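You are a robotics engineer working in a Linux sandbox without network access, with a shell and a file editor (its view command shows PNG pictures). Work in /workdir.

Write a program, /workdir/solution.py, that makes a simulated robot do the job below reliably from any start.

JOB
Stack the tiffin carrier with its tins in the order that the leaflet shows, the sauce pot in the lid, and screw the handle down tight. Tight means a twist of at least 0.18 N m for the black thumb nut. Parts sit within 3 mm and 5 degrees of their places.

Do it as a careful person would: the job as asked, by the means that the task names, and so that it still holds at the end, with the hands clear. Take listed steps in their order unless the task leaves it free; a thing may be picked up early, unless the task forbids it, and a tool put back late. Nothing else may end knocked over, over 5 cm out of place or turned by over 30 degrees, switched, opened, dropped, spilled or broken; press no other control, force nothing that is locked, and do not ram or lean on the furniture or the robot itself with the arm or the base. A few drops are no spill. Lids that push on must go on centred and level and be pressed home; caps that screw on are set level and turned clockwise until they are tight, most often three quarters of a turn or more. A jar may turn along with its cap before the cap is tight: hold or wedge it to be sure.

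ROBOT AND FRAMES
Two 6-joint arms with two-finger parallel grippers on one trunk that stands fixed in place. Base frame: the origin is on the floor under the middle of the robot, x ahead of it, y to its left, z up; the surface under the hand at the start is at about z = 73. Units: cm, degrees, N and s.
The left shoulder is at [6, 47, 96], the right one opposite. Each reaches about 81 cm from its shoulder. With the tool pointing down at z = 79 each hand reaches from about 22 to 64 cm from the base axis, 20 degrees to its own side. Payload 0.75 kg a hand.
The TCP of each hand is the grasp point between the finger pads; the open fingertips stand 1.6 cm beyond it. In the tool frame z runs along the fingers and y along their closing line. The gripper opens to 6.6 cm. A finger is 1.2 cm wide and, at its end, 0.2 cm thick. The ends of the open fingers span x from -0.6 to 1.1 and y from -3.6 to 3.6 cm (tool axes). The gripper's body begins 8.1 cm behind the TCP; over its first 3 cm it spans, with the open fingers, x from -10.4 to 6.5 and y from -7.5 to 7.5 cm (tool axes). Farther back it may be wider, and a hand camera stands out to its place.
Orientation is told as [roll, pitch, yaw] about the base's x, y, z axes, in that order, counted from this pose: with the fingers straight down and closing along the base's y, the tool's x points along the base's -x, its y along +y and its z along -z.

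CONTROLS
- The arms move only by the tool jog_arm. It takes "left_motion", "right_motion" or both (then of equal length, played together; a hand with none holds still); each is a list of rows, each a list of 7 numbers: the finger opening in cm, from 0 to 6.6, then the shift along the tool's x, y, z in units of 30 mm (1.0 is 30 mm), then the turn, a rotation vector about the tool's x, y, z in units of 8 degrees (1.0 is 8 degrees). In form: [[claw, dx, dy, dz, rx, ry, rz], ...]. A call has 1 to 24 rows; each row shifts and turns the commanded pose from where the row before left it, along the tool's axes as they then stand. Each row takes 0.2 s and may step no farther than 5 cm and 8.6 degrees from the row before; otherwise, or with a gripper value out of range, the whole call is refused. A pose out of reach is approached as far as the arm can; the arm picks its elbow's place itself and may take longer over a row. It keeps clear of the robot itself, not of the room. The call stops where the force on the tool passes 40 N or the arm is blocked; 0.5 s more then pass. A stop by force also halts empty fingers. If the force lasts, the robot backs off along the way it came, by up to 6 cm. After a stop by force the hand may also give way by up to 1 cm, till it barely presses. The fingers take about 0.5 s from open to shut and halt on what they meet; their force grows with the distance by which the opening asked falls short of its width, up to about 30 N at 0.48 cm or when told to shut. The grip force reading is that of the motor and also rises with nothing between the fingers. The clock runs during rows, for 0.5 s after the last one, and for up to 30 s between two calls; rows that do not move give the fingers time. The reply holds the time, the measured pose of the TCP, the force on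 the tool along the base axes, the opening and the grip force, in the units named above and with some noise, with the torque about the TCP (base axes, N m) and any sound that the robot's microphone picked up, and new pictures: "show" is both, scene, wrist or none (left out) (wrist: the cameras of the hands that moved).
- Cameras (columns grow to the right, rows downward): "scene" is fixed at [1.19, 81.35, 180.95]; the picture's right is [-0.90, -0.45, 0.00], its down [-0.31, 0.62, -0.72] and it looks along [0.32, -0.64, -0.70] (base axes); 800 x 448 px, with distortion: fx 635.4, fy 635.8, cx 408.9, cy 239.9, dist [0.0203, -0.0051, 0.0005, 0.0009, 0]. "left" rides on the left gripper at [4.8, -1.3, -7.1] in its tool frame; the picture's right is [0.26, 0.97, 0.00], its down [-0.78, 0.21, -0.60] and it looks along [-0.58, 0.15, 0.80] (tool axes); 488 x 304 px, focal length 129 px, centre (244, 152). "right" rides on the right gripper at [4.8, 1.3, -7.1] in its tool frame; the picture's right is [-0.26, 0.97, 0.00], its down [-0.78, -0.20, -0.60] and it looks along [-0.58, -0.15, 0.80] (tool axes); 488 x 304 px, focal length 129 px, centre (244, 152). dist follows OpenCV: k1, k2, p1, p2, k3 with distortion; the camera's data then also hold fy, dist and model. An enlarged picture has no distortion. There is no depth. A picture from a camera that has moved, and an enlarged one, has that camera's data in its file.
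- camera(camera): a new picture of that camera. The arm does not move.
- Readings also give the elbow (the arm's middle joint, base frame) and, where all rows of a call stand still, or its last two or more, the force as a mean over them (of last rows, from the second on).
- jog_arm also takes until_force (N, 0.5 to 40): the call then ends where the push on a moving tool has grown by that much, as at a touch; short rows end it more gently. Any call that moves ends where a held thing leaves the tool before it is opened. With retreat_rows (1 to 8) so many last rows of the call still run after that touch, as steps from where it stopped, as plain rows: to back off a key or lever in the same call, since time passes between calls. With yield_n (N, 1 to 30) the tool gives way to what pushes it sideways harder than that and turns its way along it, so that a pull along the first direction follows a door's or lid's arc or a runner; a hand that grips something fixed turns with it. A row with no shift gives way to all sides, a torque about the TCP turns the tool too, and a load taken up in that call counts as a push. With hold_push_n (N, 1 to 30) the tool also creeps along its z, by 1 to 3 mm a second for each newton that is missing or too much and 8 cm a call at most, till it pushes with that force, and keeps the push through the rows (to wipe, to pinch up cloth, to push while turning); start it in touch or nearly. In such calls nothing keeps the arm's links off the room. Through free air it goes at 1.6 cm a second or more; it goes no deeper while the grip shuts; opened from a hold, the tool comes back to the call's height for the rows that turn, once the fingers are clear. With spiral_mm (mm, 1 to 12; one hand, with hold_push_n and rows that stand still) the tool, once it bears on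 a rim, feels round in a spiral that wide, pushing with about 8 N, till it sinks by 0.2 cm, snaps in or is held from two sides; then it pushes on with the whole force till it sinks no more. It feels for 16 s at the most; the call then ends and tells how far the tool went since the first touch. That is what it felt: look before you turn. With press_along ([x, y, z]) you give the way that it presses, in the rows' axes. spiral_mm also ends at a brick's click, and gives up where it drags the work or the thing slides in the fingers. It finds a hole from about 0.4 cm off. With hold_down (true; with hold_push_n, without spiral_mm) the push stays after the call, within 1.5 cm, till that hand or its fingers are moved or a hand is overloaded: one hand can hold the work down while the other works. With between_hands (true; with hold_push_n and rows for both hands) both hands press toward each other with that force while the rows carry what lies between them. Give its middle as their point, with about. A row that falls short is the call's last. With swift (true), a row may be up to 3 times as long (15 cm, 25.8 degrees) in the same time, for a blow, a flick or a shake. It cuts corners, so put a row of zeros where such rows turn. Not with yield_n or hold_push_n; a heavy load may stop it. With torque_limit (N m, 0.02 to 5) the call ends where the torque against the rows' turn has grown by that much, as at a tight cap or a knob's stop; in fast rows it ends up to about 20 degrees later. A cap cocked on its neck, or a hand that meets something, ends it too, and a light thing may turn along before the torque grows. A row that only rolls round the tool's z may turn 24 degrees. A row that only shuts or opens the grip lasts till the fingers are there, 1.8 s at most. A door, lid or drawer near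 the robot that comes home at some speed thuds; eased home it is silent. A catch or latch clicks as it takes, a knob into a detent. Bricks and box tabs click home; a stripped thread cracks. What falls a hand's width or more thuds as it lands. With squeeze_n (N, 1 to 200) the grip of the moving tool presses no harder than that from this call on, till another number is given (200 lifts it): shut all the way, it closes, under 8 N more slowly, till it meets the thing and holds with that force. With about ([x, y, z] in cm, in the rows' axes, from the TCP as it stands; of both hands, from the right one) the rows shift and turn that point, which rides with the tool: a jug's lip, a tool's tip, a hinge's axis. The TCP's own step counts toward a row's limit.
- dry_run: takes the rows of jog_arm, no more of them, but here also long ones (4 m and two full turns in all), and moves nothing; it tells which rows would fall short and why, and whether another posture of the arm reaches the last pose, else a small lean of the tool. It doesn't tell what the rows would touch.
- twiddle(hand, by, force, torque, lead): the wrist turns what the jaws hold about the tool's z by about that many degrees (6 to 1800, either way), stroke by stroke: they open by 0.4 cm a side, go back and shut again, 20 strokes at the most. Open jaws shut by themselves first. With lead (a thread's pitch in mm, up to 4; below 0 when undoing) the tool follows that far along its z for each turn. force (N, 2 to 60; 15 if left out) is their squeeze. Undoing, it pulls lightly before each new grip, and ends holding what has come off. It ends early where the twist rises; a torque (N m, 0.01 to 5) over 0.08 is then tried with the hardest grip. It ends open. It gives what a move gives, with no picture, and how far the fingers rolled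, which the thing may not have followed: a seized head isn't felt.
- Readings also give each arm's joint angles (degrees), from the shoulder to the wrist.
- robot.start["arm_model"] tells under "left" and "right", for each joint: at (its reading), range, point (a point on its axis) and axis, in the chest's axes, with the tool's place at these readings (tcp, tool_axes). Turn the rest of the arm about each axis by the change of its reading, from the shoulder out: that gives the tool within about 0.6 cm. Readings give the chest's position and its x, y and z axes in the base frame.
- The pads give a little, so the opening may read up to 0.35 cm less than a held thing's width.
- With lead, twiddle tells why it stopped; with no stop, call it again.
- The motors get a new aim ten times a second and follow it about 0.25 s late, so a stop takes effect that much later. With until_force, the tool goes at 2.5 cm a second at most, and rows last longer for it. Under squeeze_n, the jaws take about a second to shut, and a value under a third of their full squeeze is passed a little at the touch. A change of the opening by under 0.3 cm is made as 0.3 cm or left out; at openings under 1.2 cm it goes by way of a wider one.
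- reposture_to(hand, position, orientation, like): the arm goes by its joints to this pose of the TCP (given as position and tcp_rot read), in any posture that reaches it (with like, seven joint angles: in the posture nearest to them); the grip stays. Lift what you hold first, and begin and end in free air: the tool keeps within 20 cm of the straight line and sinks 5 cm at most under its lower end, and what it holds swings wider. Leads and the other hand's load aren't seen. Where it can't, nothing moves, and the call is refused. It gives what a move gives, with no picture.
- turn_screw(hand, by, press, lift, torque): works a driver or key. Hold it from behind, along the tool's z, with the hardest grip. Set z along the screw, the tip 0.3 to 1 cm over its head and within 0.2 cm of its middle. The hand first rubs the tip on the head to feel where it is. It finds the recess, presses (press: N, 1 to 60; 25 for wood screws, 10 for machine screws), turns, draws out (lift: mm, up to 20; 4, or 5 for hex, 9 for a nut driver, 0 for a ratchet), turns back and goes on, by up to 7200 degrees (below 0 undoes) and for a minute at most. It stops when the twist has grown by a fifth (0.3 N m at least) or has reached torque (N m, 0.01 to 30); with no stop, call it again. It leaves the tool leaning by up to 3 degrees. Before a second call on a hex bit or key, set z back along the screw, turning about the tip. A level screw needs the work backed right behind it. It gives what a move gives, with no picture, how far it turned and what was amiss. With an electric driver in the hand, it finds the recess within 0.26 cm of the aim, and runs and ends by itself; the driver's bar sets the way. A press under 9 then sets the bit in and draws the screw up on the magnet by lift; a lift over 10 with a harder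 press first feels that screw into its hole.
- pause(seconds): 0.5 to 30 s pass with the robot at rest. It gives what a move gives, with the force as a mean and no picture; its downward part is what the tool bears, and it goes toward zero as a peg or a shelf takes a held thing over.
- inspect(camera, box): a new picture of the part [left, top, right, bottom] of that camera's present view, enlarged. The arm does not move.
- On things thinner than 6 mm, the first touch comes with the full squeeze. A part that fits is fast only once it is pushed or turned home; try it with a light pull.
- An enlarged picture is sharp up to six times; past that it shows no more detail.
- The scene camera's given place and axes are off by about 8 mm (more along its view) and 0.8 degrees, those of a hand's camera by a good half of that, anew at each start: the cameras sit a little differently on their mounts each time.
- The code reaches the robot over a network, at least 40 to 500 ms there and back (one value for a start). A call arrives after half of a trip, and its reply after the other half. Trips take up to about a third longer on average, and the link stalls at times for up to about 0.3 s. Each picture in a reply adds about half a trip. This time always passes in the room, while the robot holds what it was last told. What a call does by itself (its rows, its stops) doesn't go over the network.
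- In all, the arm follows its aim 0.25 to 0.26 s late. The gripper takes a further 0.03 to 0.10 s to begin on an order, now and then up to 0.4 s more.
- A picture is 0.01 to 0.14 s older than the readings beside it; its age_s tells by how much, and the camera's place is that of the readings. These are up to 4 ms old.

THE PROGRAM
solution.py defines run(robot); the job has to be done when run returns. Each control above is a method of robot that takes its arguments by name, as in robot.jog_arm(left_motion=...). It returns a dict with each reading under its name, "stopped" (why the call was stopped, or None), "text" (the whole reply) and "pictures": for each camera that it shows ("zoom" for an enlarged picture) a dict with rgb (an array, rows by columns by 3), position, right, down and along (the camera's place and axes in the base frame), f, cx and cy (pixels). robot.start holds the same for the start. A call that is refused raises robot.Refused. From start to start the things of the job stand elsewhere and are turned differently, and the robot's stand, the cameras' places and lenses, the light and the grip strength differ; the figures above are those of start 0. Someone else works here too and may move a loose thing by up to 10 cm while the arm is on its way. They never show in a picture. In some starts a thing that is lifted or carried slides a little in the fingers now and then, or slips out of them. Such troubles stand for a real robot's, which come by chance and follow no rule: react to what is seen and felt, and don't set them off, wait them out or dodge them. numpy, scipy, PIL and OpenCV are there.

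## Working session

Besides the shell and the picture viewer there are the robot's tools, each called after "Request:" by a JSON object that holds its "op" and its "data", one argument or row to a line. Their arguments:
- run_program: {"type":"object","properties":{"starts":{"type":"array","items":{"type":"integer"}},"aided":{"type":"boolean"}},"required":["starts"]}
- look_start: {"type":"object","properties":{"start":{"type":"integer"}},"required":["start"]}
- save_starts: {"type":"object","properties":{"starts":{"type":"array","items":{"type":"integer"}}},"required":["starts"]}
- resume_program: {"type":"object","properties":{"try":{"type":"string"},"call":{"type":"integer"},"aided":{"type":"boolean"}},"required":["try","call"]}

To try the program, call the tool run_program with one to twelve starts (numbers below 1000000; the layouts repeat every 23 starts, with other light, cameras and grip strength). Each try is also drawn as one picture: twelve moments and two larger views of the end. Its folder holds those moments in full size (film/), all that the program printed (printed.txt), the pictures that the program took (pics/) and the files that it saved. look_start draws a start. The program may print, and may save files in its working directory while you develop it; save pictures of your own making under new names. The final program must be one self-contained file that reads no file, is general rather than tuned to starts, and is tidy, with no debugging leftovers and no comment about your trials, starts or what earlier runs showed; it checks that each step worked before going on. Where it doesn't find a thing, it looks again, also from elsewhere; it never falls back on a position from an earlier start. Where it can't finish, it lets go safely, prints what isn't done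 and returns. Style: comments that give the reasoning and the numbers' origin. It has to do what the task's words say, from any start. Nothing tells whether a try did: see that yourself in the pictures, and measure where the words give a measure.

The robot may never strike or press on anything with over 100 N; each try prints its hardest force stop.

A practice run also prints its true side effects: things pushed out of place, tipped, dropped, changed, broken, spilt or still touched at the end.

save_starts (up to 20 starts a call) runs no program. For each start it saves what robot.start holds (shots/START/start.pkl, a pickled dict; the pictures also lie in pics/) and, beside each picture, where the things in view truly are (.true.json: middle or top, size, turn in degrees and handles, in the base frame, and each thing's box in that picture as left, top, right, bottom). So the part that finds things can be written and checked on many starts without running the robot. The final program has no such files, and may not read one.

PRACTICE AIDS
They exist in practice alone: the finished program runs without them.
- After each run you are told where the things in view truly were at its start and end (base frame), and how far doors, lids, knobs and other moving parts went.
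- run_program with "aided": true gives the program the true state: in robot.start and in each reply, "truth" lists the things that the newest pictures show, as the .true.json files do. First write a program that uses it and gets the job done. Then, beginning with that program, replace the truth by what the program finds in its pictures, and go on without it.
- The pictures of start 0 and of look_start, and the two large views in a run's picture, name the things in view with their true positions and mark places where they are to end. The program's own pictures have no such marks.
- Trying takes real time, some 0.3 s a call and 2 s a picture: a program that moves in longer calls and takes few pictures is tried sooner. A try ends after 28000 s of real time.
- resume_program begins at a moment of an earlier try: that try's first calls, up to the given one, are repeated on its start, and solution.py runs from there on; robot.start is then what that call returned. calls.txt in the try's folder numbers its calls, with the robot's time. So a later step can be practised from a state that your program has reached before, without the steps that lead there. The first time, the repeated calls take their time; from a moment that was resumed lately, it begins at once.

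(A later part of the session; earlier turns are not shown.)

View /workdir/pics/a.png

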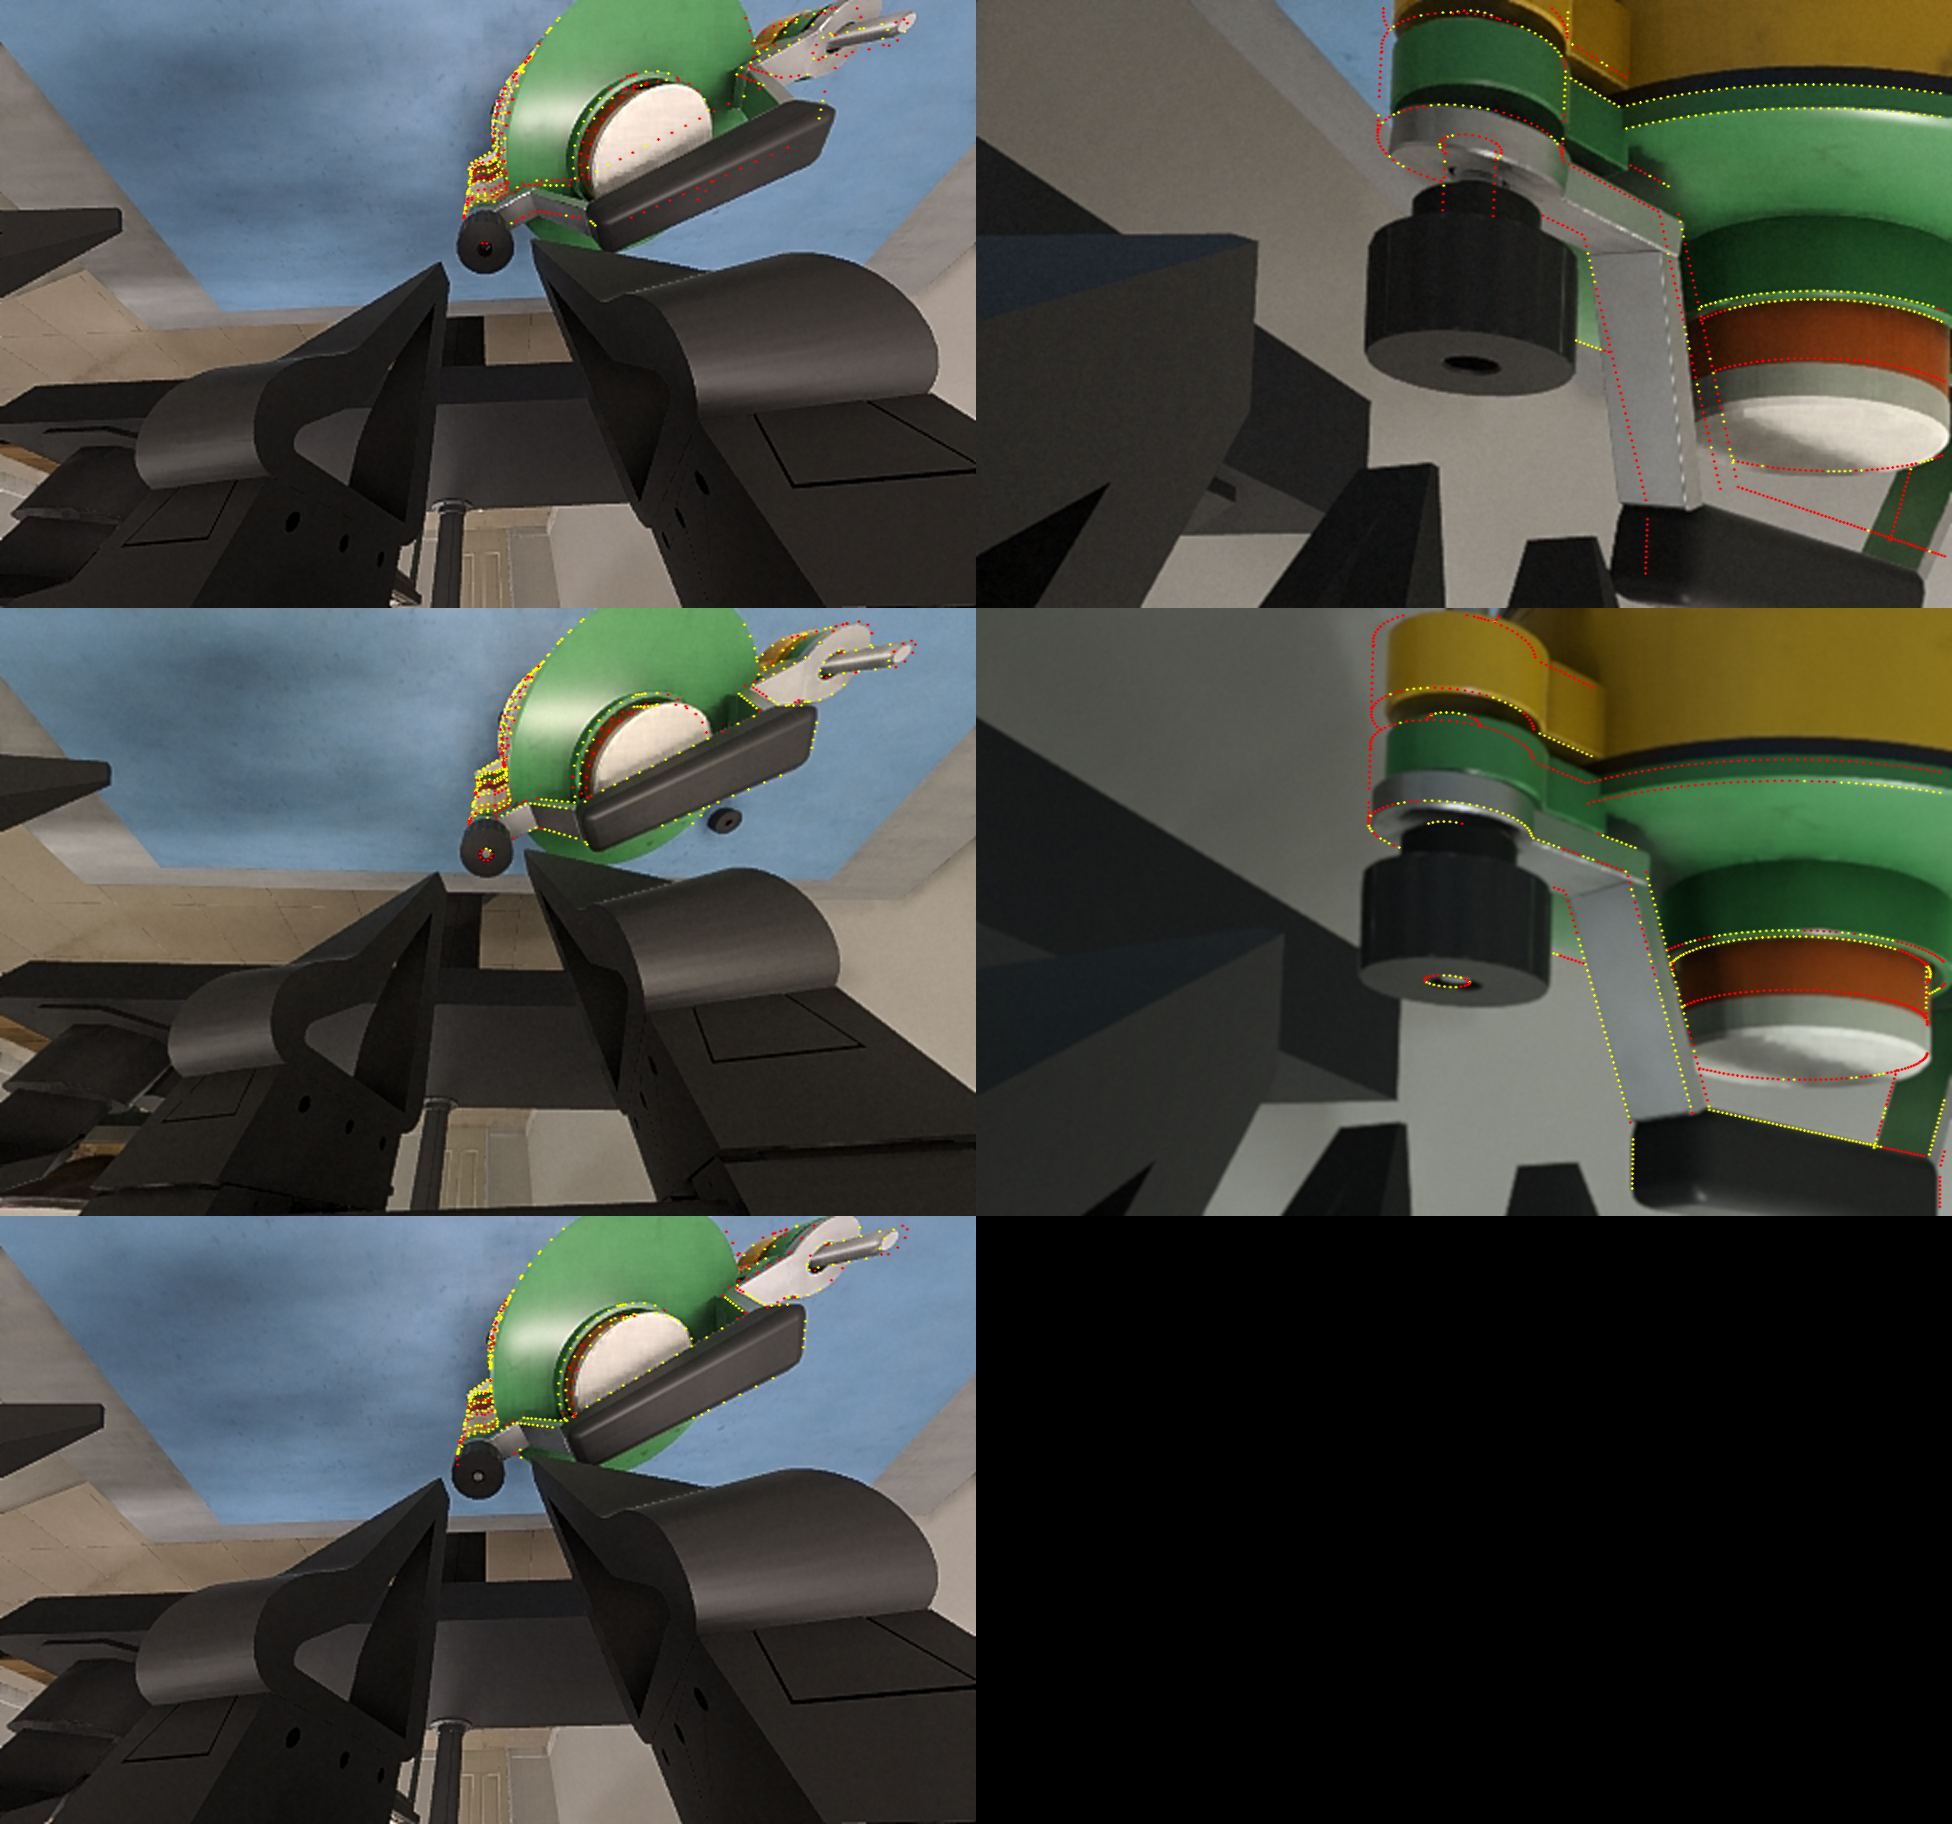

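```bash
cd /workdir; wc -l src/*.py; cat src/1_geometry.py src/2_kinematics.py src/3_shapes.py
```

```text
   103 src/1_geometry.py
    95 src/2_kinematics.py
   202 src/3_shapes.py
   138 src/4_pictures.py
   190 src/5_world.py
   166 src/6_finding.py
   166 src/7_arm.py
   108 src/8_room.py
   203 src/9a_scout.py
   117 src/9b_plans.py
    96 src/9c_worker.py
   255 src/9d_fitter.py
   108 src/9e_nuts.py
   111 src/9f_job.py
  2058 total
"""Stacks the tiffin carrier as the leaflet shows and screws its handle down."""
import collections
import contextlib
import copy
import functools
import itertools

import cv2
import numpy as np
from scipy import fft
from scipy.optimize import linear_sum_assignment
from scipy.spatial.transform import Rotation


class Trouble(Exception):
    """A step did not work; the text says which."""


# ---------------------------------------------------------------------------
# Geometry. Poses are 4 x 4 matrices; units are cm and degrees throughout.
# ---------------------------------------------------------------------------

RAD = np.pi / 180
UP = np.array([0., 0., 1.])


def shift(x=0., y=0., z=0.):
    pose = np.eye(4)
    pose[:3, 3] = x, y, z
    return pose


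def _turn(degrees, i, j):
    pose = np.eye(4)
    pose[i, i] = pose[j, j] = np.cos(degrees * RAD)
    pose[j, i] = np.sin(degrees * RAD)
    pose[i, j] = -pose[j, i]
    return pose


def turn_x(degrees):
    return _turn(degrees, 1, 2)


def turn_y(degrees):
    return _turn(degrees, 2, 0)


def turn_z(degrees):
    return _turn(degrees, 0, 1)


def inv(pose):
    out = np.eye(4)
    out[:3, :3] = pose[:3, :3].T
    out[:3, 3] = -out[:3, :3] @ pose[:3, 3]
    return out


def carry(pose, points):
    return np.asarray(points, float) @ pose[:3, :3].T + pose[:3, 3]


def from_vector(v):
    """The pose of six numbers: a shift and a rotation vector."""
    pose = shift(*v[:3])
    pose[:3, :3] = cv2.Rodrigues(np.asarray(v[3:], float) * RAD)[0]
    return pose


def to_vector(pose):
    return np.r_[pose[:3, 3], Rotation.from_matrix(pose[:3, :3]).as_rotvec() / RAD]


def twists(pose, points, axes):
    """How `pose` moves, in its own axes, per degree about each axis through each point."""
    linear = np.cross(axes, pose[:3, 3] - points) * RAD
    return np.c_[linear @ pose[:3, :3], axes @ pose[:3, :3]].T


def frame_twists(pose, frame):
    """How `pose` moves, in its own axes, per shift and turn in the axes of `frame`."""
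    slides = np.r_[pose[:3, :3].T @ frame[:3, :3], np.zeros((3, 3))]
    return np.c_[slides, twists(pose, frame[:3, 3], frame[:3, :3].T)]


def heading(pose):
    return np.arctan2(pose[1, 0], pose[0, 0]) / RAD


def tilt(pose):
    return np.arccos(np.clip(pose[2, 2], -1, 1)) / RAD


def upright(pose):
    return shift(*pose[:3, 3]) @ turn_z(heading(pose))


def apart(a, b):
    """The distance between two poses as seen from above."""
    return np.linalg.norm(a[:2, 3] - b[:2, 3])


# ---------------------------------------------------------------------------
# The arms' kinematics
# ---------------------------------------------------------------------------

DOWN = np.diag([-1., 1., -1., 1.])      # the tool's axes at roll = pitch = yaw = 0
FLANGE = turn_y(-90) @ DOWN
# Link lengths from the robot's arm_model: the elbow lies 30 above and 6 ahead
# of the shoulder, the wrist 30 beyond the elbow, the TCP 20 beyond the wrist.
UPPER, CRANK, FOREARM, HAND = 30., 6., 30., 20.
# The joints' ranges less a margin. The elbow and the wrist also stay 14
# degrees from straight, where a small step of the tool is a large one of a joint.
JOINT_LOW = np.array([-120., -95., 25., -165., 14., -168.])
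JOINT_HIGH = np.array([120., 66., 170., 165., 120., 168.])


class Linkage:
    """An arm as its readings tell it, and the errors that put it elsewhere."""

    # Expected errors: six joint zeros (mostly in the wrist), the shoulder's place,
    # and the camera's place and aim on its mount, as the robot's data give them.
    SPREAD = np.array([.6, .6, .6, 2., 1.5, 2.3] + [.4] * 3 + [.4] * 3 + [.5] * 3)

    def __init__(self, shoulder, mount):
        self.shoulder = np.asarray(shoulder, float)
        self.mount = mount
        self.errors, self._cache = np.zeros(15), {}

    def chain(self, q):
        """The tool's pose at joint angles q, with a point on each joint's axis and that axis."""
        waist = shift(*self.shoulder) @ turn_z(q[0]) @ turn_y(q[1])
        elbow = waist @ shift(CRANK, 0, UPPER) @ turn_y(q[2] - 90)
        wrist = elbow @ shift(FOREARM) @ turn_x(q[3]) @ turn_y(q[4])
        tool = wrist @ turn_x(q[5]) @ shift(HAND) @ FLANGE
        points = np.array([f[:3, 3] for f in (waist, waist, elbow, wrist, wrist, wrist)])
        axes = np.array([UP, waist[:3, 1], elbow[:3, 1], elbow[:3, 0], wrist[:3, 1], wrist[:3, 0]])
        return tool, points, axes

    def forward(self, q):
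        return self.chain(q)[0]

    def joints(self, tool):
        """Joint angles for a tool pose, elbow up; beyond reach, those of the straight arm."""
        flange = tool[:3, :3] @ FLANGE[:3, :3].T
        wrist = tool[:3, 3] - HAND * flange[:, 0] - self.shoulder
        upper, crank = np.hypot(UPPER, CRANK), np.arctan2(CRANK, UPPER)
        span = np.clip(np.linalg.norm(wrist), 2., upper + FOREARM - 1e-6)
        rise = np.arctan2(wrist[2], np.hypot(wrist[0], wrist[1]))
        rise += np.arccos((upper ** 2 + span ** 2 - FOREARM ** 2) / (2 * upper * span))
        bend = np.arccos((span ** 2 - upper ** 2 - FOREARM ** 2) / (2 * upper * FOREARM))
        q = np.array([np.arctan2(wrist[1], wrist[0]), np.pi / 2 - rise - crank, bend + crank]) / RAD
        m = (turn_z(q[0]) @ turn_y(q[1] + q[2] - 90))[:3, :3].T @ flange
        return np.r_[q, np.arctan2(m[1, 0], -m[2, 0]) / RAD, np.arccos(np.clip(m[0, 0], -1, 1)) / RAD,
                     np.arctan2(m[0, 1], m[0, 2]) / RAD]

    def slack(self, tool):
        """Degrees between a tool pose and the nearest joint limit; below 0 it is out of reach."""
        q = self.joints(tool)
        return min((q - JOINT_LOW).min(), (JOINT_HIGH - q).min())

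    def _real(self, read):
        key = read.tobytes() + self.errors.tobytes()
        if key not in self._cache:
            q = self.joints(read)
            tool, points, axes = self.chain(q + self.errors[:6])
            if len(self._cache) > 500:
                self._cache.clear()
            self._cache[key] = shift(*self.errors[6:9]) @ tool @ inv(self.forward(q)) @ read, points, axes
        return self._cache[key]

    def true(self, read):
        """Where the tool really is when it reads so."""
        return self._real(read)[0]

    def as_read(self, true):
        """What the tool reads when it really is there."""
        read = true
        for _ in range(3):
            read = read @ inv(self.true(read)) @ true
        return read

    def ease(self, true):
        """The slack with which the tool gets to a real pose."""
        too_far = np.linalg.norm(carry(true, [0, 0, -HAND]) - self.shoulder) > 63
        return -99. if too_far or self.slack(true) < -20 else self.slack(self.as_read(true))

    def lens(self):
        """The camera's real pose in the tool's frame."""
        return self.mount @ from_vector(self.errors[9:])

    def error_twists(self, pose, read):
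        """How something at `pose` that rides on the tool moves with the first nine errors."""
        _, points, axes = self._real(read)
        return np.c_[twists(pose, points, axes), frame_twists(pose, np.eye(4))[:, :3]]


# ---------------------------------------------------------------------------
# The parts' shapes. Sizes were measured in close-up pictures. Each part's
# origin is the middle of its underside, and x runs through its ears.
# ---------------------------------------------------------------------------

def _between(start, step, low, high):
    """Where the lines start + t * step enter and leave the span from low to high."""
    step = np.where(np.abs(step) < 1e-9, 1e-9, step)
    a, b = (low - start) / step, (high - start) / step
    return np.minimum(a, b), np.maximum(a, b)


def _within(start, step, radius):
    """Where the lines start + t * step enter and leave a cylinder round the z axis."""
    a = (step[:, :2] ** 2).sum(1) + 1e-12
    b = (start[:, :2] * step[:, :2]).sum(1)
    square = b * b - a * ((start[:, :2] ** 2).sum(1) - radius ** 2)
    root = np.sqrt(np.maximum(square, 0))
    return np.where(square > 0, (-b - root) / a, 9.), np.where(square > 0, (-b + root) / a, -9.)


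class Cylinder:
    """Upright, perhaps bored. `edges` names what counts: top, far side of the top, bottom, sides, hole."""

    def __init__(self, radius, low, high, x=0., bore=0., edges="tbsh"):
        self.radius, self.low, self.high, self.bore, self.edges = radius, low, high, bore, edges
        self.foot = np.array([x, 0., 0.])

    def lines(self, eye, step):
        """Points on the edges, about `step` apart, and the edges' directions there."""
        x, y, _ = eye - self.foot
        for key, radius, z in (("t", self.radius, self.high), ("f", self.radius, self.high),
                               ("b", self.radius, self.low), ("h", self.bore, self.high)):
            if key in self.edges and radius:
                a = np.linspace(0, 2 * np.pi, int(6 + 2 * np.pi * radius / step), endpoint=False)
                a = a[x * np.cos(a) + y * np.sin(a) < radius] if key == "f" else a
                yield (self.foot + np.c_[radius * np.cos(a), radius * np.sin(a), np.full_like(a, z)],
                       np.c_[-np.sin(a), np.cos(a), 0 * a])
        if "s" in self.edges and np.hypot(x, y) > self.radius:
            z = np.linspace(self.low, self.high, int(4 + (self.high - self.low) / step))[1:-1]
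            for side in (1, -1):
                a = np.arctan2(y, x) + side * np.arccos(self.radius / np.hypot(x, y))
                yield (self.foot + self.radius * np.array([np.cos(a), np.sin(a), 0]) + np.outer(z, UP),
                       np.tile(UP, (len(z), 1)))

    def hides(self, points, eye, grow):
        start, step = points - self.foot, eye - points
        enter, leave = _between(start[:, 2], step[:, 2], self.low - grow, self.high + grow)
        a, b = _within(start, step, self.radius + grow)
        enter, leave = np.maximum(np.maximum(enter, a), 0), np.minimum(np.minimum(leave, b), 1)
        a, b = _within(start, step, self.bore - grow) if self.bore > max(grow, 0) else (9., -9.)
        return (enter < leave) & ((enter < a) | (leave > b))

    def distance(self, points):
        r = np.linalg.norm(points[:, :2] - self.foot[:2], axis=1)
        side = np.maximum(r - self.radius, self.bore - r if self.bore else -9.)
        end = np.maximum(self.low - points[:, 2], points[:, 2] - self.high)
        return np.hypot(np.maximum(side, 0), np.maximum(end, 0))

    def moved(self, x, z):
        return Cylinder(self.radius, self.low + z, self.high + z, self.foot[0] + x, self.bore, self.edges)

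    def skin(self):
        """Points on the side and the top, a centimetre apart at the most."""
        rings = [(self.radius, z) for z in np.linspace(self.low, self.high, int(2 + self.high - self.low))]
        rings += [(radius, self.high) for radius in np.arange(self.radius - 1, self.bore, -1)]
        return self.foot + [[radius * np.cos(a), radius * np.sin(a), z] for radius, z in rings
                            for a in np.linspace(0, 2 * np.pi, int(2 + 7 * radius), endpoint=False)]


class Block:
    """A box given by its spans in the frame `pose`. `edges` names the axes whose edges show."""

    def __init__(self, x, y, z, pose=np.eye(4), edges="xyz"):
        spans = np.array([x, y, z], float)
        self.pose = pose @ shift(*spans.mean(1))
        self.half, self.edges = np.abs(spans[:, 1] - spans[:, 0]) / 2, edges

    def lines(self, eye, step):
        for axis, a, b in itertools.product(range(3), (1, -1), (1, -1)):
            if "xyz"[axis] in self.edges:
                t = np.linspace(-1, 1, int(4 + 2 * self.half[axis] / step))[1:-1]
                points = np.roll(np.c_[t, np.full_like(t, a), np.full_like(t, b)], axis, 1) * self.half
                yield carry(self.pose, points), np.tile(self.pose[:3, axis], (len(t), 1))

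    def hides(self, points, eye, grow):
        start = carry(inv(self.pose), points)
        enter, leave = _between(start, carry(inv(self.pose), eye) - start, -self.half - grow, self.half + grow)
        return np.maximum(enter.max(1), 0) < np.minimum(leave.min(1), 1)

    def distance(self, points):
        return np.linalg.norm(np.maximum(np.abs(carry(inv(self.pose), points)) - self.half, 0), axis=1)

    def moved(self, x, z):
        return Block(*np.c_[-self.half, self.half], shift(x, 0, z) @ self.pose, self.edges)

    def skin(self, step=1.):
        grid = itertools.product(*(np.linspace(-h, h, int(2 + 2 * h / step)) for h in self.half))
        return carry(self.pose, list(grid))


class Bar(Block):
    """A block with rounded edges, of which only the silhouette shows."""

    def __init__(self, x, y, z, radius, pose=np.eye(4)):
        super().__init__(x, y, z, pose)
        self.radius = radius

    def lines(self, eye, step):
        for points, directions in Block(*np.c_[-self.half, self.half] + [self.radius, -self.radius]).lines(eye, step):
            normal = np.cross(directions[0], carry(inv(self.pose), eye) - points[0])
            normal *= np.sign(normal @ points[0]) / np.linalg.norm(normal)
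            if (normal * points[0] >= 0).all():
                yield carry(self.pose, points + self.radius * normal), directions @ self.pose[:3, :3].T

    def hides(self, points, eye, grow):
        return super().hides(points, eye, grow - .42 * self.radius)      # the largest box inside it

    def moved(self, x, z):
        return Bar(*np.c_[-self.half, self.half], self.radius, shift(x, 0, z) @ self.pose)


def outline(solids, eye, step, within=None):
    """The edge points of a shape that show from `eye`, with their directions."""
    found = [(p, d, np.full(len(p), i)) for i, solid in enumerate(solids) for p, d in solid.lines(eye, step)]
    points, directions, owner = (np.concatenate(column) for column in zip(*found))
    if within:
        keep = within(points)
        points, directions, owner = points[keep], directions[keep], owner[keep]
    keep = np.ones(len(points), bool)
    for i, solid in enumerate(solids):
        # Shrunk by 0.1 mm, a solid doesn't hide its own edges; where two solids meet there is no edge.
        keep &= ~solid.hides(points, eye, -.012) & ((owner == i) | (solid.distance(points) > .02))
    return points[keep], directions[keep]


BOARD_TOP = 73.8        # the table at 73, and 0.8 of board
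TABLE_TOP = 73.
ROD_X, ROD_TOP = 7.4, 18.5
RODS = np.array([[ROD_X, 0, 0], [-ROD_X, 0, 0]])
TIN_RADIUS, TIN_HEIGHT = 5.49, 3.6


def ears(low, high, root, edges="x"):
    return [solid for s in (1, -1) for solid in (
        Cylinder(1.095, low, high, x=s * ROD_X, bore=.368),
        Block((s * root, s * 6.8), (-.695, .695), (low, high), edges=edges))]


def handle_leg(s):
    return Block((-.2, .2), (-.69, .69), (.1, 4.3), pose=shift(s * 4.62, 0, .2) @ turn_y(-s * 23.3), edges="z")


SHAPES = {
    "board": [Block((-44, 44), (-17, 17), (0, .8), edges="xy")],
    "frame": [Cylinder(.3, .7, ROD_TOP, x=x, edges="ts") for x in RODS[:, 0]]
             + [Cylinder(5.6, .4, .8, edges="t"), Block((-8.5, 8.5), (-1.1, 1.1), (.4, .8), edges="xy")],
    "tin": [Cylinder(TIN_RADIUS, .2, TIN_HEIGHT, bore=5.2, edges="fbs"), Cylinder(5.25, 0, 2., edges="")]
           + ears(2.28, 3.3, 5.4),
    "lid": [Cylinder(5.59, .12, .42), Cylinder(2.6, .3, 1.6, bore=2.27, edges="tsh")] + ears(.13, .9, 5.42, "xy"),
    "pot": [Cylinder(2., 0, 1, edges="b"), Cylinder(2.2, .21, 2.2, edges="bs"), Cylinder(2.225, 2.1, 2.62, edges="fb")],
    "handle": [Bar((-3.25, 3.25), (-.85, .85), (3.65, 5.2), .3), handle_leg(1), handle_leg(-1)] + ears(0, .41, 4.5),
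    "nut": [Cylinder(1.3, .6, 2., bore=.32), Cylinder(.78, 0, .7, edges="bs")],
}

# A finger, as two convex pieces in the tool's frame with y counted from its pad:
# the tip's size is in the robot's data, the rest was measured in the hand's pictures.
FINGER = [np.array([[x, y, z] for x, thick, z in piece for y in (0, thick)]) for piece in (
    [(1.1, .25, 1.6), (-.6, .25, 1.6), (1.9, 1.7, -3.5), (-3., 1.7, -6.)],
    [(1.8, 2., -3.), (2.9, 2.2, -3.8), (3.3, 2.2, -5.), (3.1, 2.2, -8.1), (-3., 2.2, -8.1), (-3., 2.2, -6.)])]


def fingers(gap):
    return [(piece + [0, gap / 2, 0]) * [1, side, 1] for piece in FINGER for side in (1, -1)]


@functools.lru_cache(None)
def hand_blocks(gap, side):
    """The hand as blocks in the tool's frame: the fingers in slices, their rail, motor and both cameras."""
    blocks = [Block((-2.8, 2.8), (-7.5, 7.5), (-11.2, -8.1)), Block((-3.2, 3.2), (-3.6, 3.6), (-23, -11)),
              Block((-10.4, -2), (-2.4, 2.4), (-13.5, -8.4)), Block((3, 6.5), (side * -.4, side * 3), (-10, -6.5))]
    for x, thick, z in (((-.8, 1.2), .45, (1.6, .9)), ((-1.3, 1.5), .85, (.9, -.5)),
                        ((-2.1, 1.9), 1.55, (-.5, -3)), ((-3, 3.3), 2.2, (-3, -8.1))):
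        blocks += [Block(x, (s * gap / 2, s * (gap / 2 + thick)), z) for s in (1, -1)]
    return tuple(blocks)


@functools.lru_cache(None)
def skin(solids):
    return np.vstack([solid.skin() for solid in solids])


@functools.lru_cache(None)
def corners(blocks):
    return np.vstack([block.skin(99) for block in blocks])


@functools.lru_cache(None)
def bounds(solids):
    return Block(*np.c_[skin(solids).min(0) - .1, skin(solids).max(0) + .1])
```

```bash
cd /workdir; cat src/4_pictures.py src/5_world.py
```

```text
# ---------------------------------------------------------------------------
# Pictures, and fitting a shape to the edges in one
# ---------------------------------------------------------------------------

def camera_pose(data):
    u, _, v = np.linalg.svd(np.c_[data["right"], data["down"], data["along"]])
    pose = shift(*data["position"])
    pose[:3, :3] = u @ v
    return pose


class Picture:
    """A picture from a hand's camera, whole or enlarged."""

    def __init__(self, data, arm):
        self.rgb, self.f, self.arm, self.stance = data["rgb"], data["f"], arm, arm.stance
        self.centre = np.array([data["cx"], data["cy"]]) - .5
        self.read = camera_pose(data) @ inv(arm.mount)
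        # The root evens out the grain between dark and bright parts.
        self.smooth = cv2.GaussianBlur(16 * np.sqrt(self.rgb.astype(np.float32) + 8), (0, 0), .8)
        self.gap, self.free = arm.gap, self._beside_fingers(arm.gap)

    def _beside_fingers(self, gap):
        mask = np.zeros(self.rgb.shape[:2], np.uint8)
        for piece in fingers(gap):
            corners = self.pixels(carry(inv(self.arm.lens()), piece))
            cv2.fillConvexPoly(mask, cv2.convexHull(corners.astype(np.int32)), 1)
        # A margin of 2.5 degrees covers what isn't known of the camera's mount.
        return cv2.distanceTransform(1 - mask, cv2.DIST_L2, 3) > 2.5 * RAD * self.f

    def tool(self):
        return self.arm.true(self.read) @ self.stance.pose

    def camera(self):
        return self.tool() @ self.arm.lens()

    def pose_of(self, thing):
        """Where a thing was when the picture was taken."""
        return self.tool() @ thing.place.pose if thing.place.hand is self.arm else thing.pose

    def pixels(self, points):
        """The pixels of points given in the camera's frame."""
        return self.centre + self.f * points[..., :2] / np.maximum(points[..., 2:], .1)

    def shows(self, points):
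        pixels = self.pixels(points)
        inner = np.clip(pixels, 3, np.subtract(self.free.shape[::-1], 4))
        u, v = inner.astype(int).T
        # The camera sits 1.3 cm off the hand's middle: fingers that are open farther hide nothing between them.
        between = (np.abs(carry(self.arm.lens(), points)[:, 1]) < self.gap / 2) & (self.gap > 2.2)
        return (points[:, 2] > 1) & (inner == pixels).all(1) & (self.free[v, u] | between)

    def project(self, pose, points, directions):
        """Edge points in the camera's frame, their pixels and the edges' normals in the picture."""
        points = carry(pose, points)
        pixels = self.pixels(points)
        along = self.pixels(points + .01 * directions @ pose[:3, :3].T) - pixels
        along /= np.linalg.norm(along, axis=1, keepdims=True) + 1e-12
        return points, pixels, np.c_[-along[:, 1], along[:, 0]]

    def nearest_edges(self, pixels, normals, reach):
        """How far along each normal an edge lies, preferring strong and near ones, and a weight for it."""
        steps = np.arange(-reach - 2, reach + 2.1, .5)
        profile = 0
        for aside in (-1.2, 0, 1.2):
            line = (pixels + aside * normals[:, ::-1] * [1, -1])[:, None] + steps[:, None] * normals[:, None]
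            profile += cv2.remap(self.smooth, line.astype(np.float32), None, cv2.INTER_LINEAR,
                                 borderMode=cv2.BORDER_REPLICATE) / 3
        slope = np.linalg.norm(profile[:, 2:] - profile[:, :-2], axis=2)
        before, here, after, steps = slope[:, :-2], slope[:, 1:-1], slope[:, 2:], steps[2:-2]
        peak = (here >= before) & (here > after) & (here > 2.5)     # the grain gives slopes up to about 2
        best = (peak * here / (here + 12) * np.exp(-.5 * (steps / (.6 * reach)) ** 2)).argmax(1)
        before, here, after, peak = (a[np.arange(len(best)), best] for a in (before, here, after, peak))
        offset = steps[best] + .25 * (before - after) / np.minimum(before - 2 * here + after, -1e-6)
        return np.where(peak, offset, reach), peak * here / (here + 10)

    def outline(self, solids, pose, hidden):
        """The edge points, and their directions, that show of a shape at `pose` in the camera's frame."""
        eye = inv(pose)[:3, 3]
        nearest = min(solid.distance(eye[None])[0] for solid in solids)
        points, directions = outline(solids, eye, max(2.5 * nearest / self.f, .03),
                                     lambda p: self.shows(carry(pose, p)))
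        if len(points):
            keep = ~hidden(points)
            points, directions = points[keep], directions[keep]
        # One point to three pixels, so that a far edge counts for no more than it shows.
        keep = np.unique(self.pixels(carry(pose, points)) // 3, axis=0, return_index=True)[1]
        return points[keep], directions[keep]

    def edge_distances(self):
        """For each of eight directions, how many pixels it is to the nearest edge that faces so."""
        slopes = cv2.Sobel(self.smooth, -1, 1, 0) + 1j * cv2.Sobel(self.smooth, -1, 0, 1)
        slope = np.sqrt((slopes ** 2).sum(2))       # over the three colours; Sobel gives eight times the slope
        edges = cv2.Canny(slope.real.astype(np.int16), slope.imag.astype(np.int16), 16, 24, L2gradient=True) > 0
        facing = [np.abs(np.sin(np.angle(slope) - a)) < .3 for a in np.arange(8) * np.pi / 8]
        return np.array([cv2.distanceTransform(np.uint8(~(edges & ok)), cv2.DIST_L2, 3) for ok in facing])

    def scores(self, poses, points, directions, blur):
        """For many poses at once, the share of an outline that has a fitting edge within about `blur` pixels."""
        turns = poses[:, :3, :3].transpose(0, 2, 1).astype(np.float32)
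        seen = np.float32(points) @ turns + np.float32(poses[:, None, :3, 3])
        along = np.float32(directions) @ turns
        along = along[..., :2] * seen[..., 2:] - seen[..., :2] * along[..., 2:]
        facing = np.rint(np.arctan2(along[..., 0], -along[..., 1]) * 8 / np.pi).astype(int) % 8
        pixels = np.clip(np.rint(self.pixels(seen)), 0, np.subtract(self.free.shape[::-1], 1)).astype(int)
        return (1 / (1 + (self.edge_distances[facing, pixels[..., 1], pixels[..., 0]] / blur) ** 2)).mean(1)

    def fit(self, points, directions, pose, spread, reach):
        """Moves an outline, at `pose` in the camera's frame, onto the edges within `reach` pixels of it."""
        moved, prior = np.zeros(6), np.diag(1 / np.square(spread))
        for limit in np.geomspace(max(reach, 2), 2, 4 + int(3 * np.log2(max(reach, 2) / 2))):
            pose = pose @ from_vector(step) if moved.any() else pose
            seen, pixels, normals = self.project(pose, points, directions)
            offsets, weights = self.nearest_edges(pixels, normals, limit)
            across = np.c_[normals, -(normals * seen[:, :2]).sum(1) / seen[:, 2]] * self.f / seen[:, 2:]
            across = across @ pose[:3, :3]
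            slopes = np.c_[across, np.cross(points, across) * RAD]
            step = np.zeros(6)
            for scale in (limit / 2, limit / 3, limit / 5, limit / 5):
                # An edge is found to about half a pixel; strays count less.
                weighted = slopes.T * weights / (1 + ((offsets - slopes @ step) / scale) ** 2) / .5 ** 2
                step = np.linalg.solve(weighted @ slopes + prior, weighted @ offsets - prior @ moved)
            moved += step + 1e-12
        match = np.mean((np.abs(offsets - slopes @ step) < .8) & (weights > 0))
        return Fit(self, pose, weighted @ slopes, weighted @ offsets, step, match, points)


class Fit:
    """What one picture tells of a shape's pose: a quadratic cost round `pose` in the camera's frame."""

    def __init__(self, picture, pose, information, pull, step, match, points):
        self.picture, self.pose, self.match, self.points = picture, pose, match, points
        self.information = information + 1e-3 * np.eye(6)
        self.best = np.linalg.solve(self.information, pull + 1e-3 * step)
        self.found = pose @ from_vector(step)


# ---------------------------------------------------------------------------
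# The world: the things' poses and the arms' errors, adjusted together to all
# that the pictures have shown. The joint readings repeat to a tenth of a
# millimetre but are off by millimetres and degrees; the pictures tell by how much.
# ---------------------------------------------------------------------------

# How far a pose may be from its first guess: shifts in cm and turns in degrees, in its own axes.
FLAT = np.array([3, 3, .03, .15, .15, 20])      # on the board
LOOSE = np.array([3, 3, .6, 15, 15, 20])        # over its edge, or not yet known
HELD = np.array([.4, .4, .4, 5, 5, 5])          # in the fingers
STANCE = np.array([.03, .03, .03, .06, .06, .06])       # a tool, beyond what its arm's fifteen errors explain
BENT = np.array([.15, .15, .15, .6, .6, .6])        # the same under a load or a push


# The rounds of a search: its blur as a share of the spread, the share of poses kept, the outline points used.
BREEDING = [(.25, .05, 60), (.2, .035, 100), (.13, .025, 100), (.1, .02, 150), (.06, .015, 150), (.03, .01, 200),
            (0, .007, 200), (0, 0, 250)]
PENALTY = .012      # of two poses that fit alike, the one nearer to the guess wins


def on_board(pose):
    return shift(z=BOARD_TOP - pose[2, 3]) @ upright(pose)


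class Place:
    """A pose that holds for a while: where a thing stands, how it sits in a hand, or a tool's local error."""

    def __init__(self, pose, spread, hand=None, guess=None):
        self.pose, self.spread, self.hand = pose, np.asarray(spread, float), hand
        self.guess = pose if guess is None else guess


class Thing:
    def __init__(self, name, kind, place=None):
        self.name, self.kind, self.place, self.solids = name, kind, place, tuple(SHAPES[kind])
        self.top = kind, name.split()[0], shift()       # what shows from above: its kind, colour and pose
        self.match = .7     # a true fit matches at least this share of its outline, a false one about .4

    @property
    def pose(self):
        hand = self.place.hand
        return hand.tool @ self.place.pose if hand else self.place.pose


class Sighting:
    """A fit, with the weight that is left once its shared errors are allowed for."""

    def __init__(self, fit, place):
        self.pose, self.best, self.place, self.trust = fit.pose, fit.best, place, 1.
        picture, hand = fit.picture, place.hand
        self.viewer = (picture.arm, picture.read, picture.stance)
        self.holder = hand and (hand, hand.read, hand.stance)
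        # The shapes hold to 0.15 mm. Blur shifts an outline by a quarter pixel, which reads as depth.
        ray = np.r_[inv(fit.pose)[:3, 3] - fit.points.mean(0), 0, 0, 0]
        size = np.sqrt(fit.points.var(0).sum())
        floor = np.diag([.015] * 3 + [.015 / size / RAD] * 3) ** 2
        floor += np.outer(ray, ray) * (ray @ ray) * (.25 / picture.f / size) ** 2
        self.information = np.linalg.inv(np.linalg.inv(fit.information) + floor)

    def linearise(self):
        """The misfit, and its slopes by all that it depends on."""
        arm, read, stance = self.viewer
        tool, pose = arm.true(read) @ stance.pose, self.place.pose
        movers = [(-1, arm, read, stance, tool)]
        if self.place.hand is arm:
            pose, movers = tool @ pose, []
        elif self.holder:
            hand, read, stance = self.holder
            movers.append((1, hand, read, stance, hand.true(read) @ stance.pose))
            pose = movers[1][-1] @ pose
        camera = tool @ arm.lens()
        slopes = {self.place: np.eye(6), arm: np.c_[np.zeros((6, 9)), -frame_twists(pose, camera)]}
        for sign, mover, read, stance, frame in movers:
            slopes.setdefault(mover, np.zeros((6, 15)))[:, :9] = sign * mover.error_twists(pose, read)
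            slopes[stance] = sign * frame_twists(pose, frame)
        return to_vector(inv(camera @ self.pose) @ pose) - self.best, slopes


class World:
    def __init__(self, arms):
        self.arms, self.things, self.board = arms, [], None
        self.sightings, self.lasting = [], None       # the first `lasting` sightings are kept for good

    def adjust(self, rounds=3):
        """Gauss-Newton over all errors and places; sightings that disagree with the rest lose weight."""
        for turn in range(rounds):
            terms = [s.linearise() for s in self.sightings]
            places = [p for p in dict.fromkeys(p for _, slopes in terms for p in slopes) if p not in self.arms]
            spreads = [a.SPREAD for a in self.arms] + [p.spread for p in places]
            ends = np.cumsum([len(spread) for spread in spreads])
            index = dict(zip(self.arms + places, np.split(np.arange(ends[-1]), ends[:-1])))
            off = np.concatenate([a.errors for a in self.arms] + [to_vector(inv(p.guess) @ p.pose) for p in places])
            matrix = np.diag(np.concatenate(spreads) ** -2.)
            pull = -matrix @ off
            for sighting, (misfit, slopes) in zip(self.sightings, terms):
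                if turn:
                    sighting.trust = 1 / (1 + misfit @ sighting.information @ misfit / 15)
                columns, slope = np.concatenate([index[p] for p in slopes]), np.hstack(list(slopes.values()))
                weighted = slope.T @ sighting.information * sighting.trust
                matrix[np.ix_(columns, columns)] += weighted @ slope
                pull[columns] -= weighted @ misfit
            step = np.linalg.solve(matrix, pull)
            for arm in self.arms:
                arm.errors += step[index[arm]]
            for place in places:
                place.pose = place.pose @ from_vector(step[index[place]])

    def outline(self, picture, thing, pose):
        """What a picture shows of a thing at `pose`; other things, and the other hand, may hide it."""
        camera = picture.camera()
        others = [(inv(o.pose), o.solids) for o in self.things if o not in (thing, self.board)]
        others += [(inv(arm.tool), arm.blocks()) for arm in self.arms
                   if arm is not picture.arm and picture.stance is picture.arm.stance]

        def hidden(points):
            covered = np.zeros(len(points), bool)
            for frame, solids in others:
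                local, eye = carry(frame @ pose, points), carry(frame, camera[:3, 3])
                if bounds(solids).hides(local, eye, 0.).any():
                    for solid in solids:
                        covered |= solid.hides(local, eye, 0.)
            return covered

        return picture.outline(thing.solids, inv(camera) @ pose, hidden)

    def explore(self, pictures, thing, pose, spread, pivot, count):
        """The pose, within about `spread` round `pivot`, whose outline lies best on the pictures' edges.

        Rims, food and neighbouring parts give many parallel edges, on which a fit that only goes
        downhill would come to rest. So poses are drawn at random, and the best are bred ever more narrowly.
        """
        views, chance = [], np.random.default_rng(0)
        for picture in pictures:
            points, directions = self.outline(picture, thing, pose)
            if len(points) >= 12:
                order = chance.permutation(len(points))
                seen = inv(picture.camera()) @ pose
                scale = picture.f / np.linalg.norm(carry(seen, points), axis=1).mean()      # pixels to a cm
                views.append((picture, seen, points[order], directions[order], scale))
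                pivot = shift(*points.mean(0)) if pivot is None else pivot
        if not views:
            return pose
        slack = .15 if len(views) > 1 else 0.       # cm by which two cameras may disagree

        def moves(draws):
            poses = np.tile(np.eye(4), (len(draws), 1, 1))
            poses[:, :3, 3] = draws[:, :3] * spread[:3]
            poses[:, :3, :3] = Rotation.from_rotvec(draws[:, 3:] * spread[3:], degrees=True).as_matrix()
            return pivot @ poses @ inv(pivot)

        draws = chance.standard_normal((count, 6)) * chance.uniform(0, 1, (count, 1))
        for coarse, kept, size in BREEDING:
            poses = moves(draws)
            merit = -PENALTY * np.abs(draws).sum(1)
            for picture, seen, points, directions, scale in views:
                blur = max(1., scale * slack, scale * coarse * spread[0])
                merit += picture.scores(seen @ poses, points[:size], directions[:size], blur) / len(views)
            best = draws[np.argsort(-merit)[:int(kept * count) + 1]]
            a, b, c = best[chance.integers(len(best), size=(3, count // 5))]
            draws = np.r_[best, a + (b - c) * chance.uniform(0, .7, (len(a), 1))]
        return pose @ moves(best[:1])[0]

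    def fit(self, picture, thing, doubt, pose=None):
        """Fits a thing that is within `doubt` cm of its pose (or of `pose`), without any effect on what is known."""
        camera = picture.camera()
        pose = picture.pose_of(thing) if pose is None else pose
        spread = np.minimum(thing.place.spread + [0, 0, doubt, 2 * doubt, 2 * doubt, 0], np.repeat([1, 8], 3) * doubt)
        reach = min(doubt * picture.f / np.linalg.norm(camera[:3, 3] - pose[:3, 3]), 30)
        if thing is not self.board and reach > 3:
            pose, reach = self.explore([picture], thing, pose, spread * [1, 1, .5, .5, .5, 1], None, 1000), 2.5
        points, directions = self.outline(picture, thing, pose)
        return picture.fit(points, directions, inv(camera) @ pose, spread, reach) if len(points) >= 12 else None

    def refine(self, pictures, things, doubts, least=.5):
        """Fits things in all pictures, ever more narrowly, and keeps the fits that match `least` of the outline."""
        if self.lasting:
            del self.sightings[self.lasting:-40]
        earlier = len(self.sightings)
        for doubt in doubts:
            fits = [(self.fit(picture, thing, doubt), thing) for thing in things for picture in pictures]
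            fits = [(fit, thing) for fit, thing in fits if fit and fit.match >= least]
            self.sightings[earlier:] = [Sighting(fit, thing.place) for fit, thing in fits]
            self.adjust()
        return [fit for fit, _ in fits]

    def inside(self, points):
        """How far within the board's edge points lie, seen from above."""
        return ([44, 17] - np.abs(carry(inv(self.board.pose), points)[..., :2])).min(-1)
```

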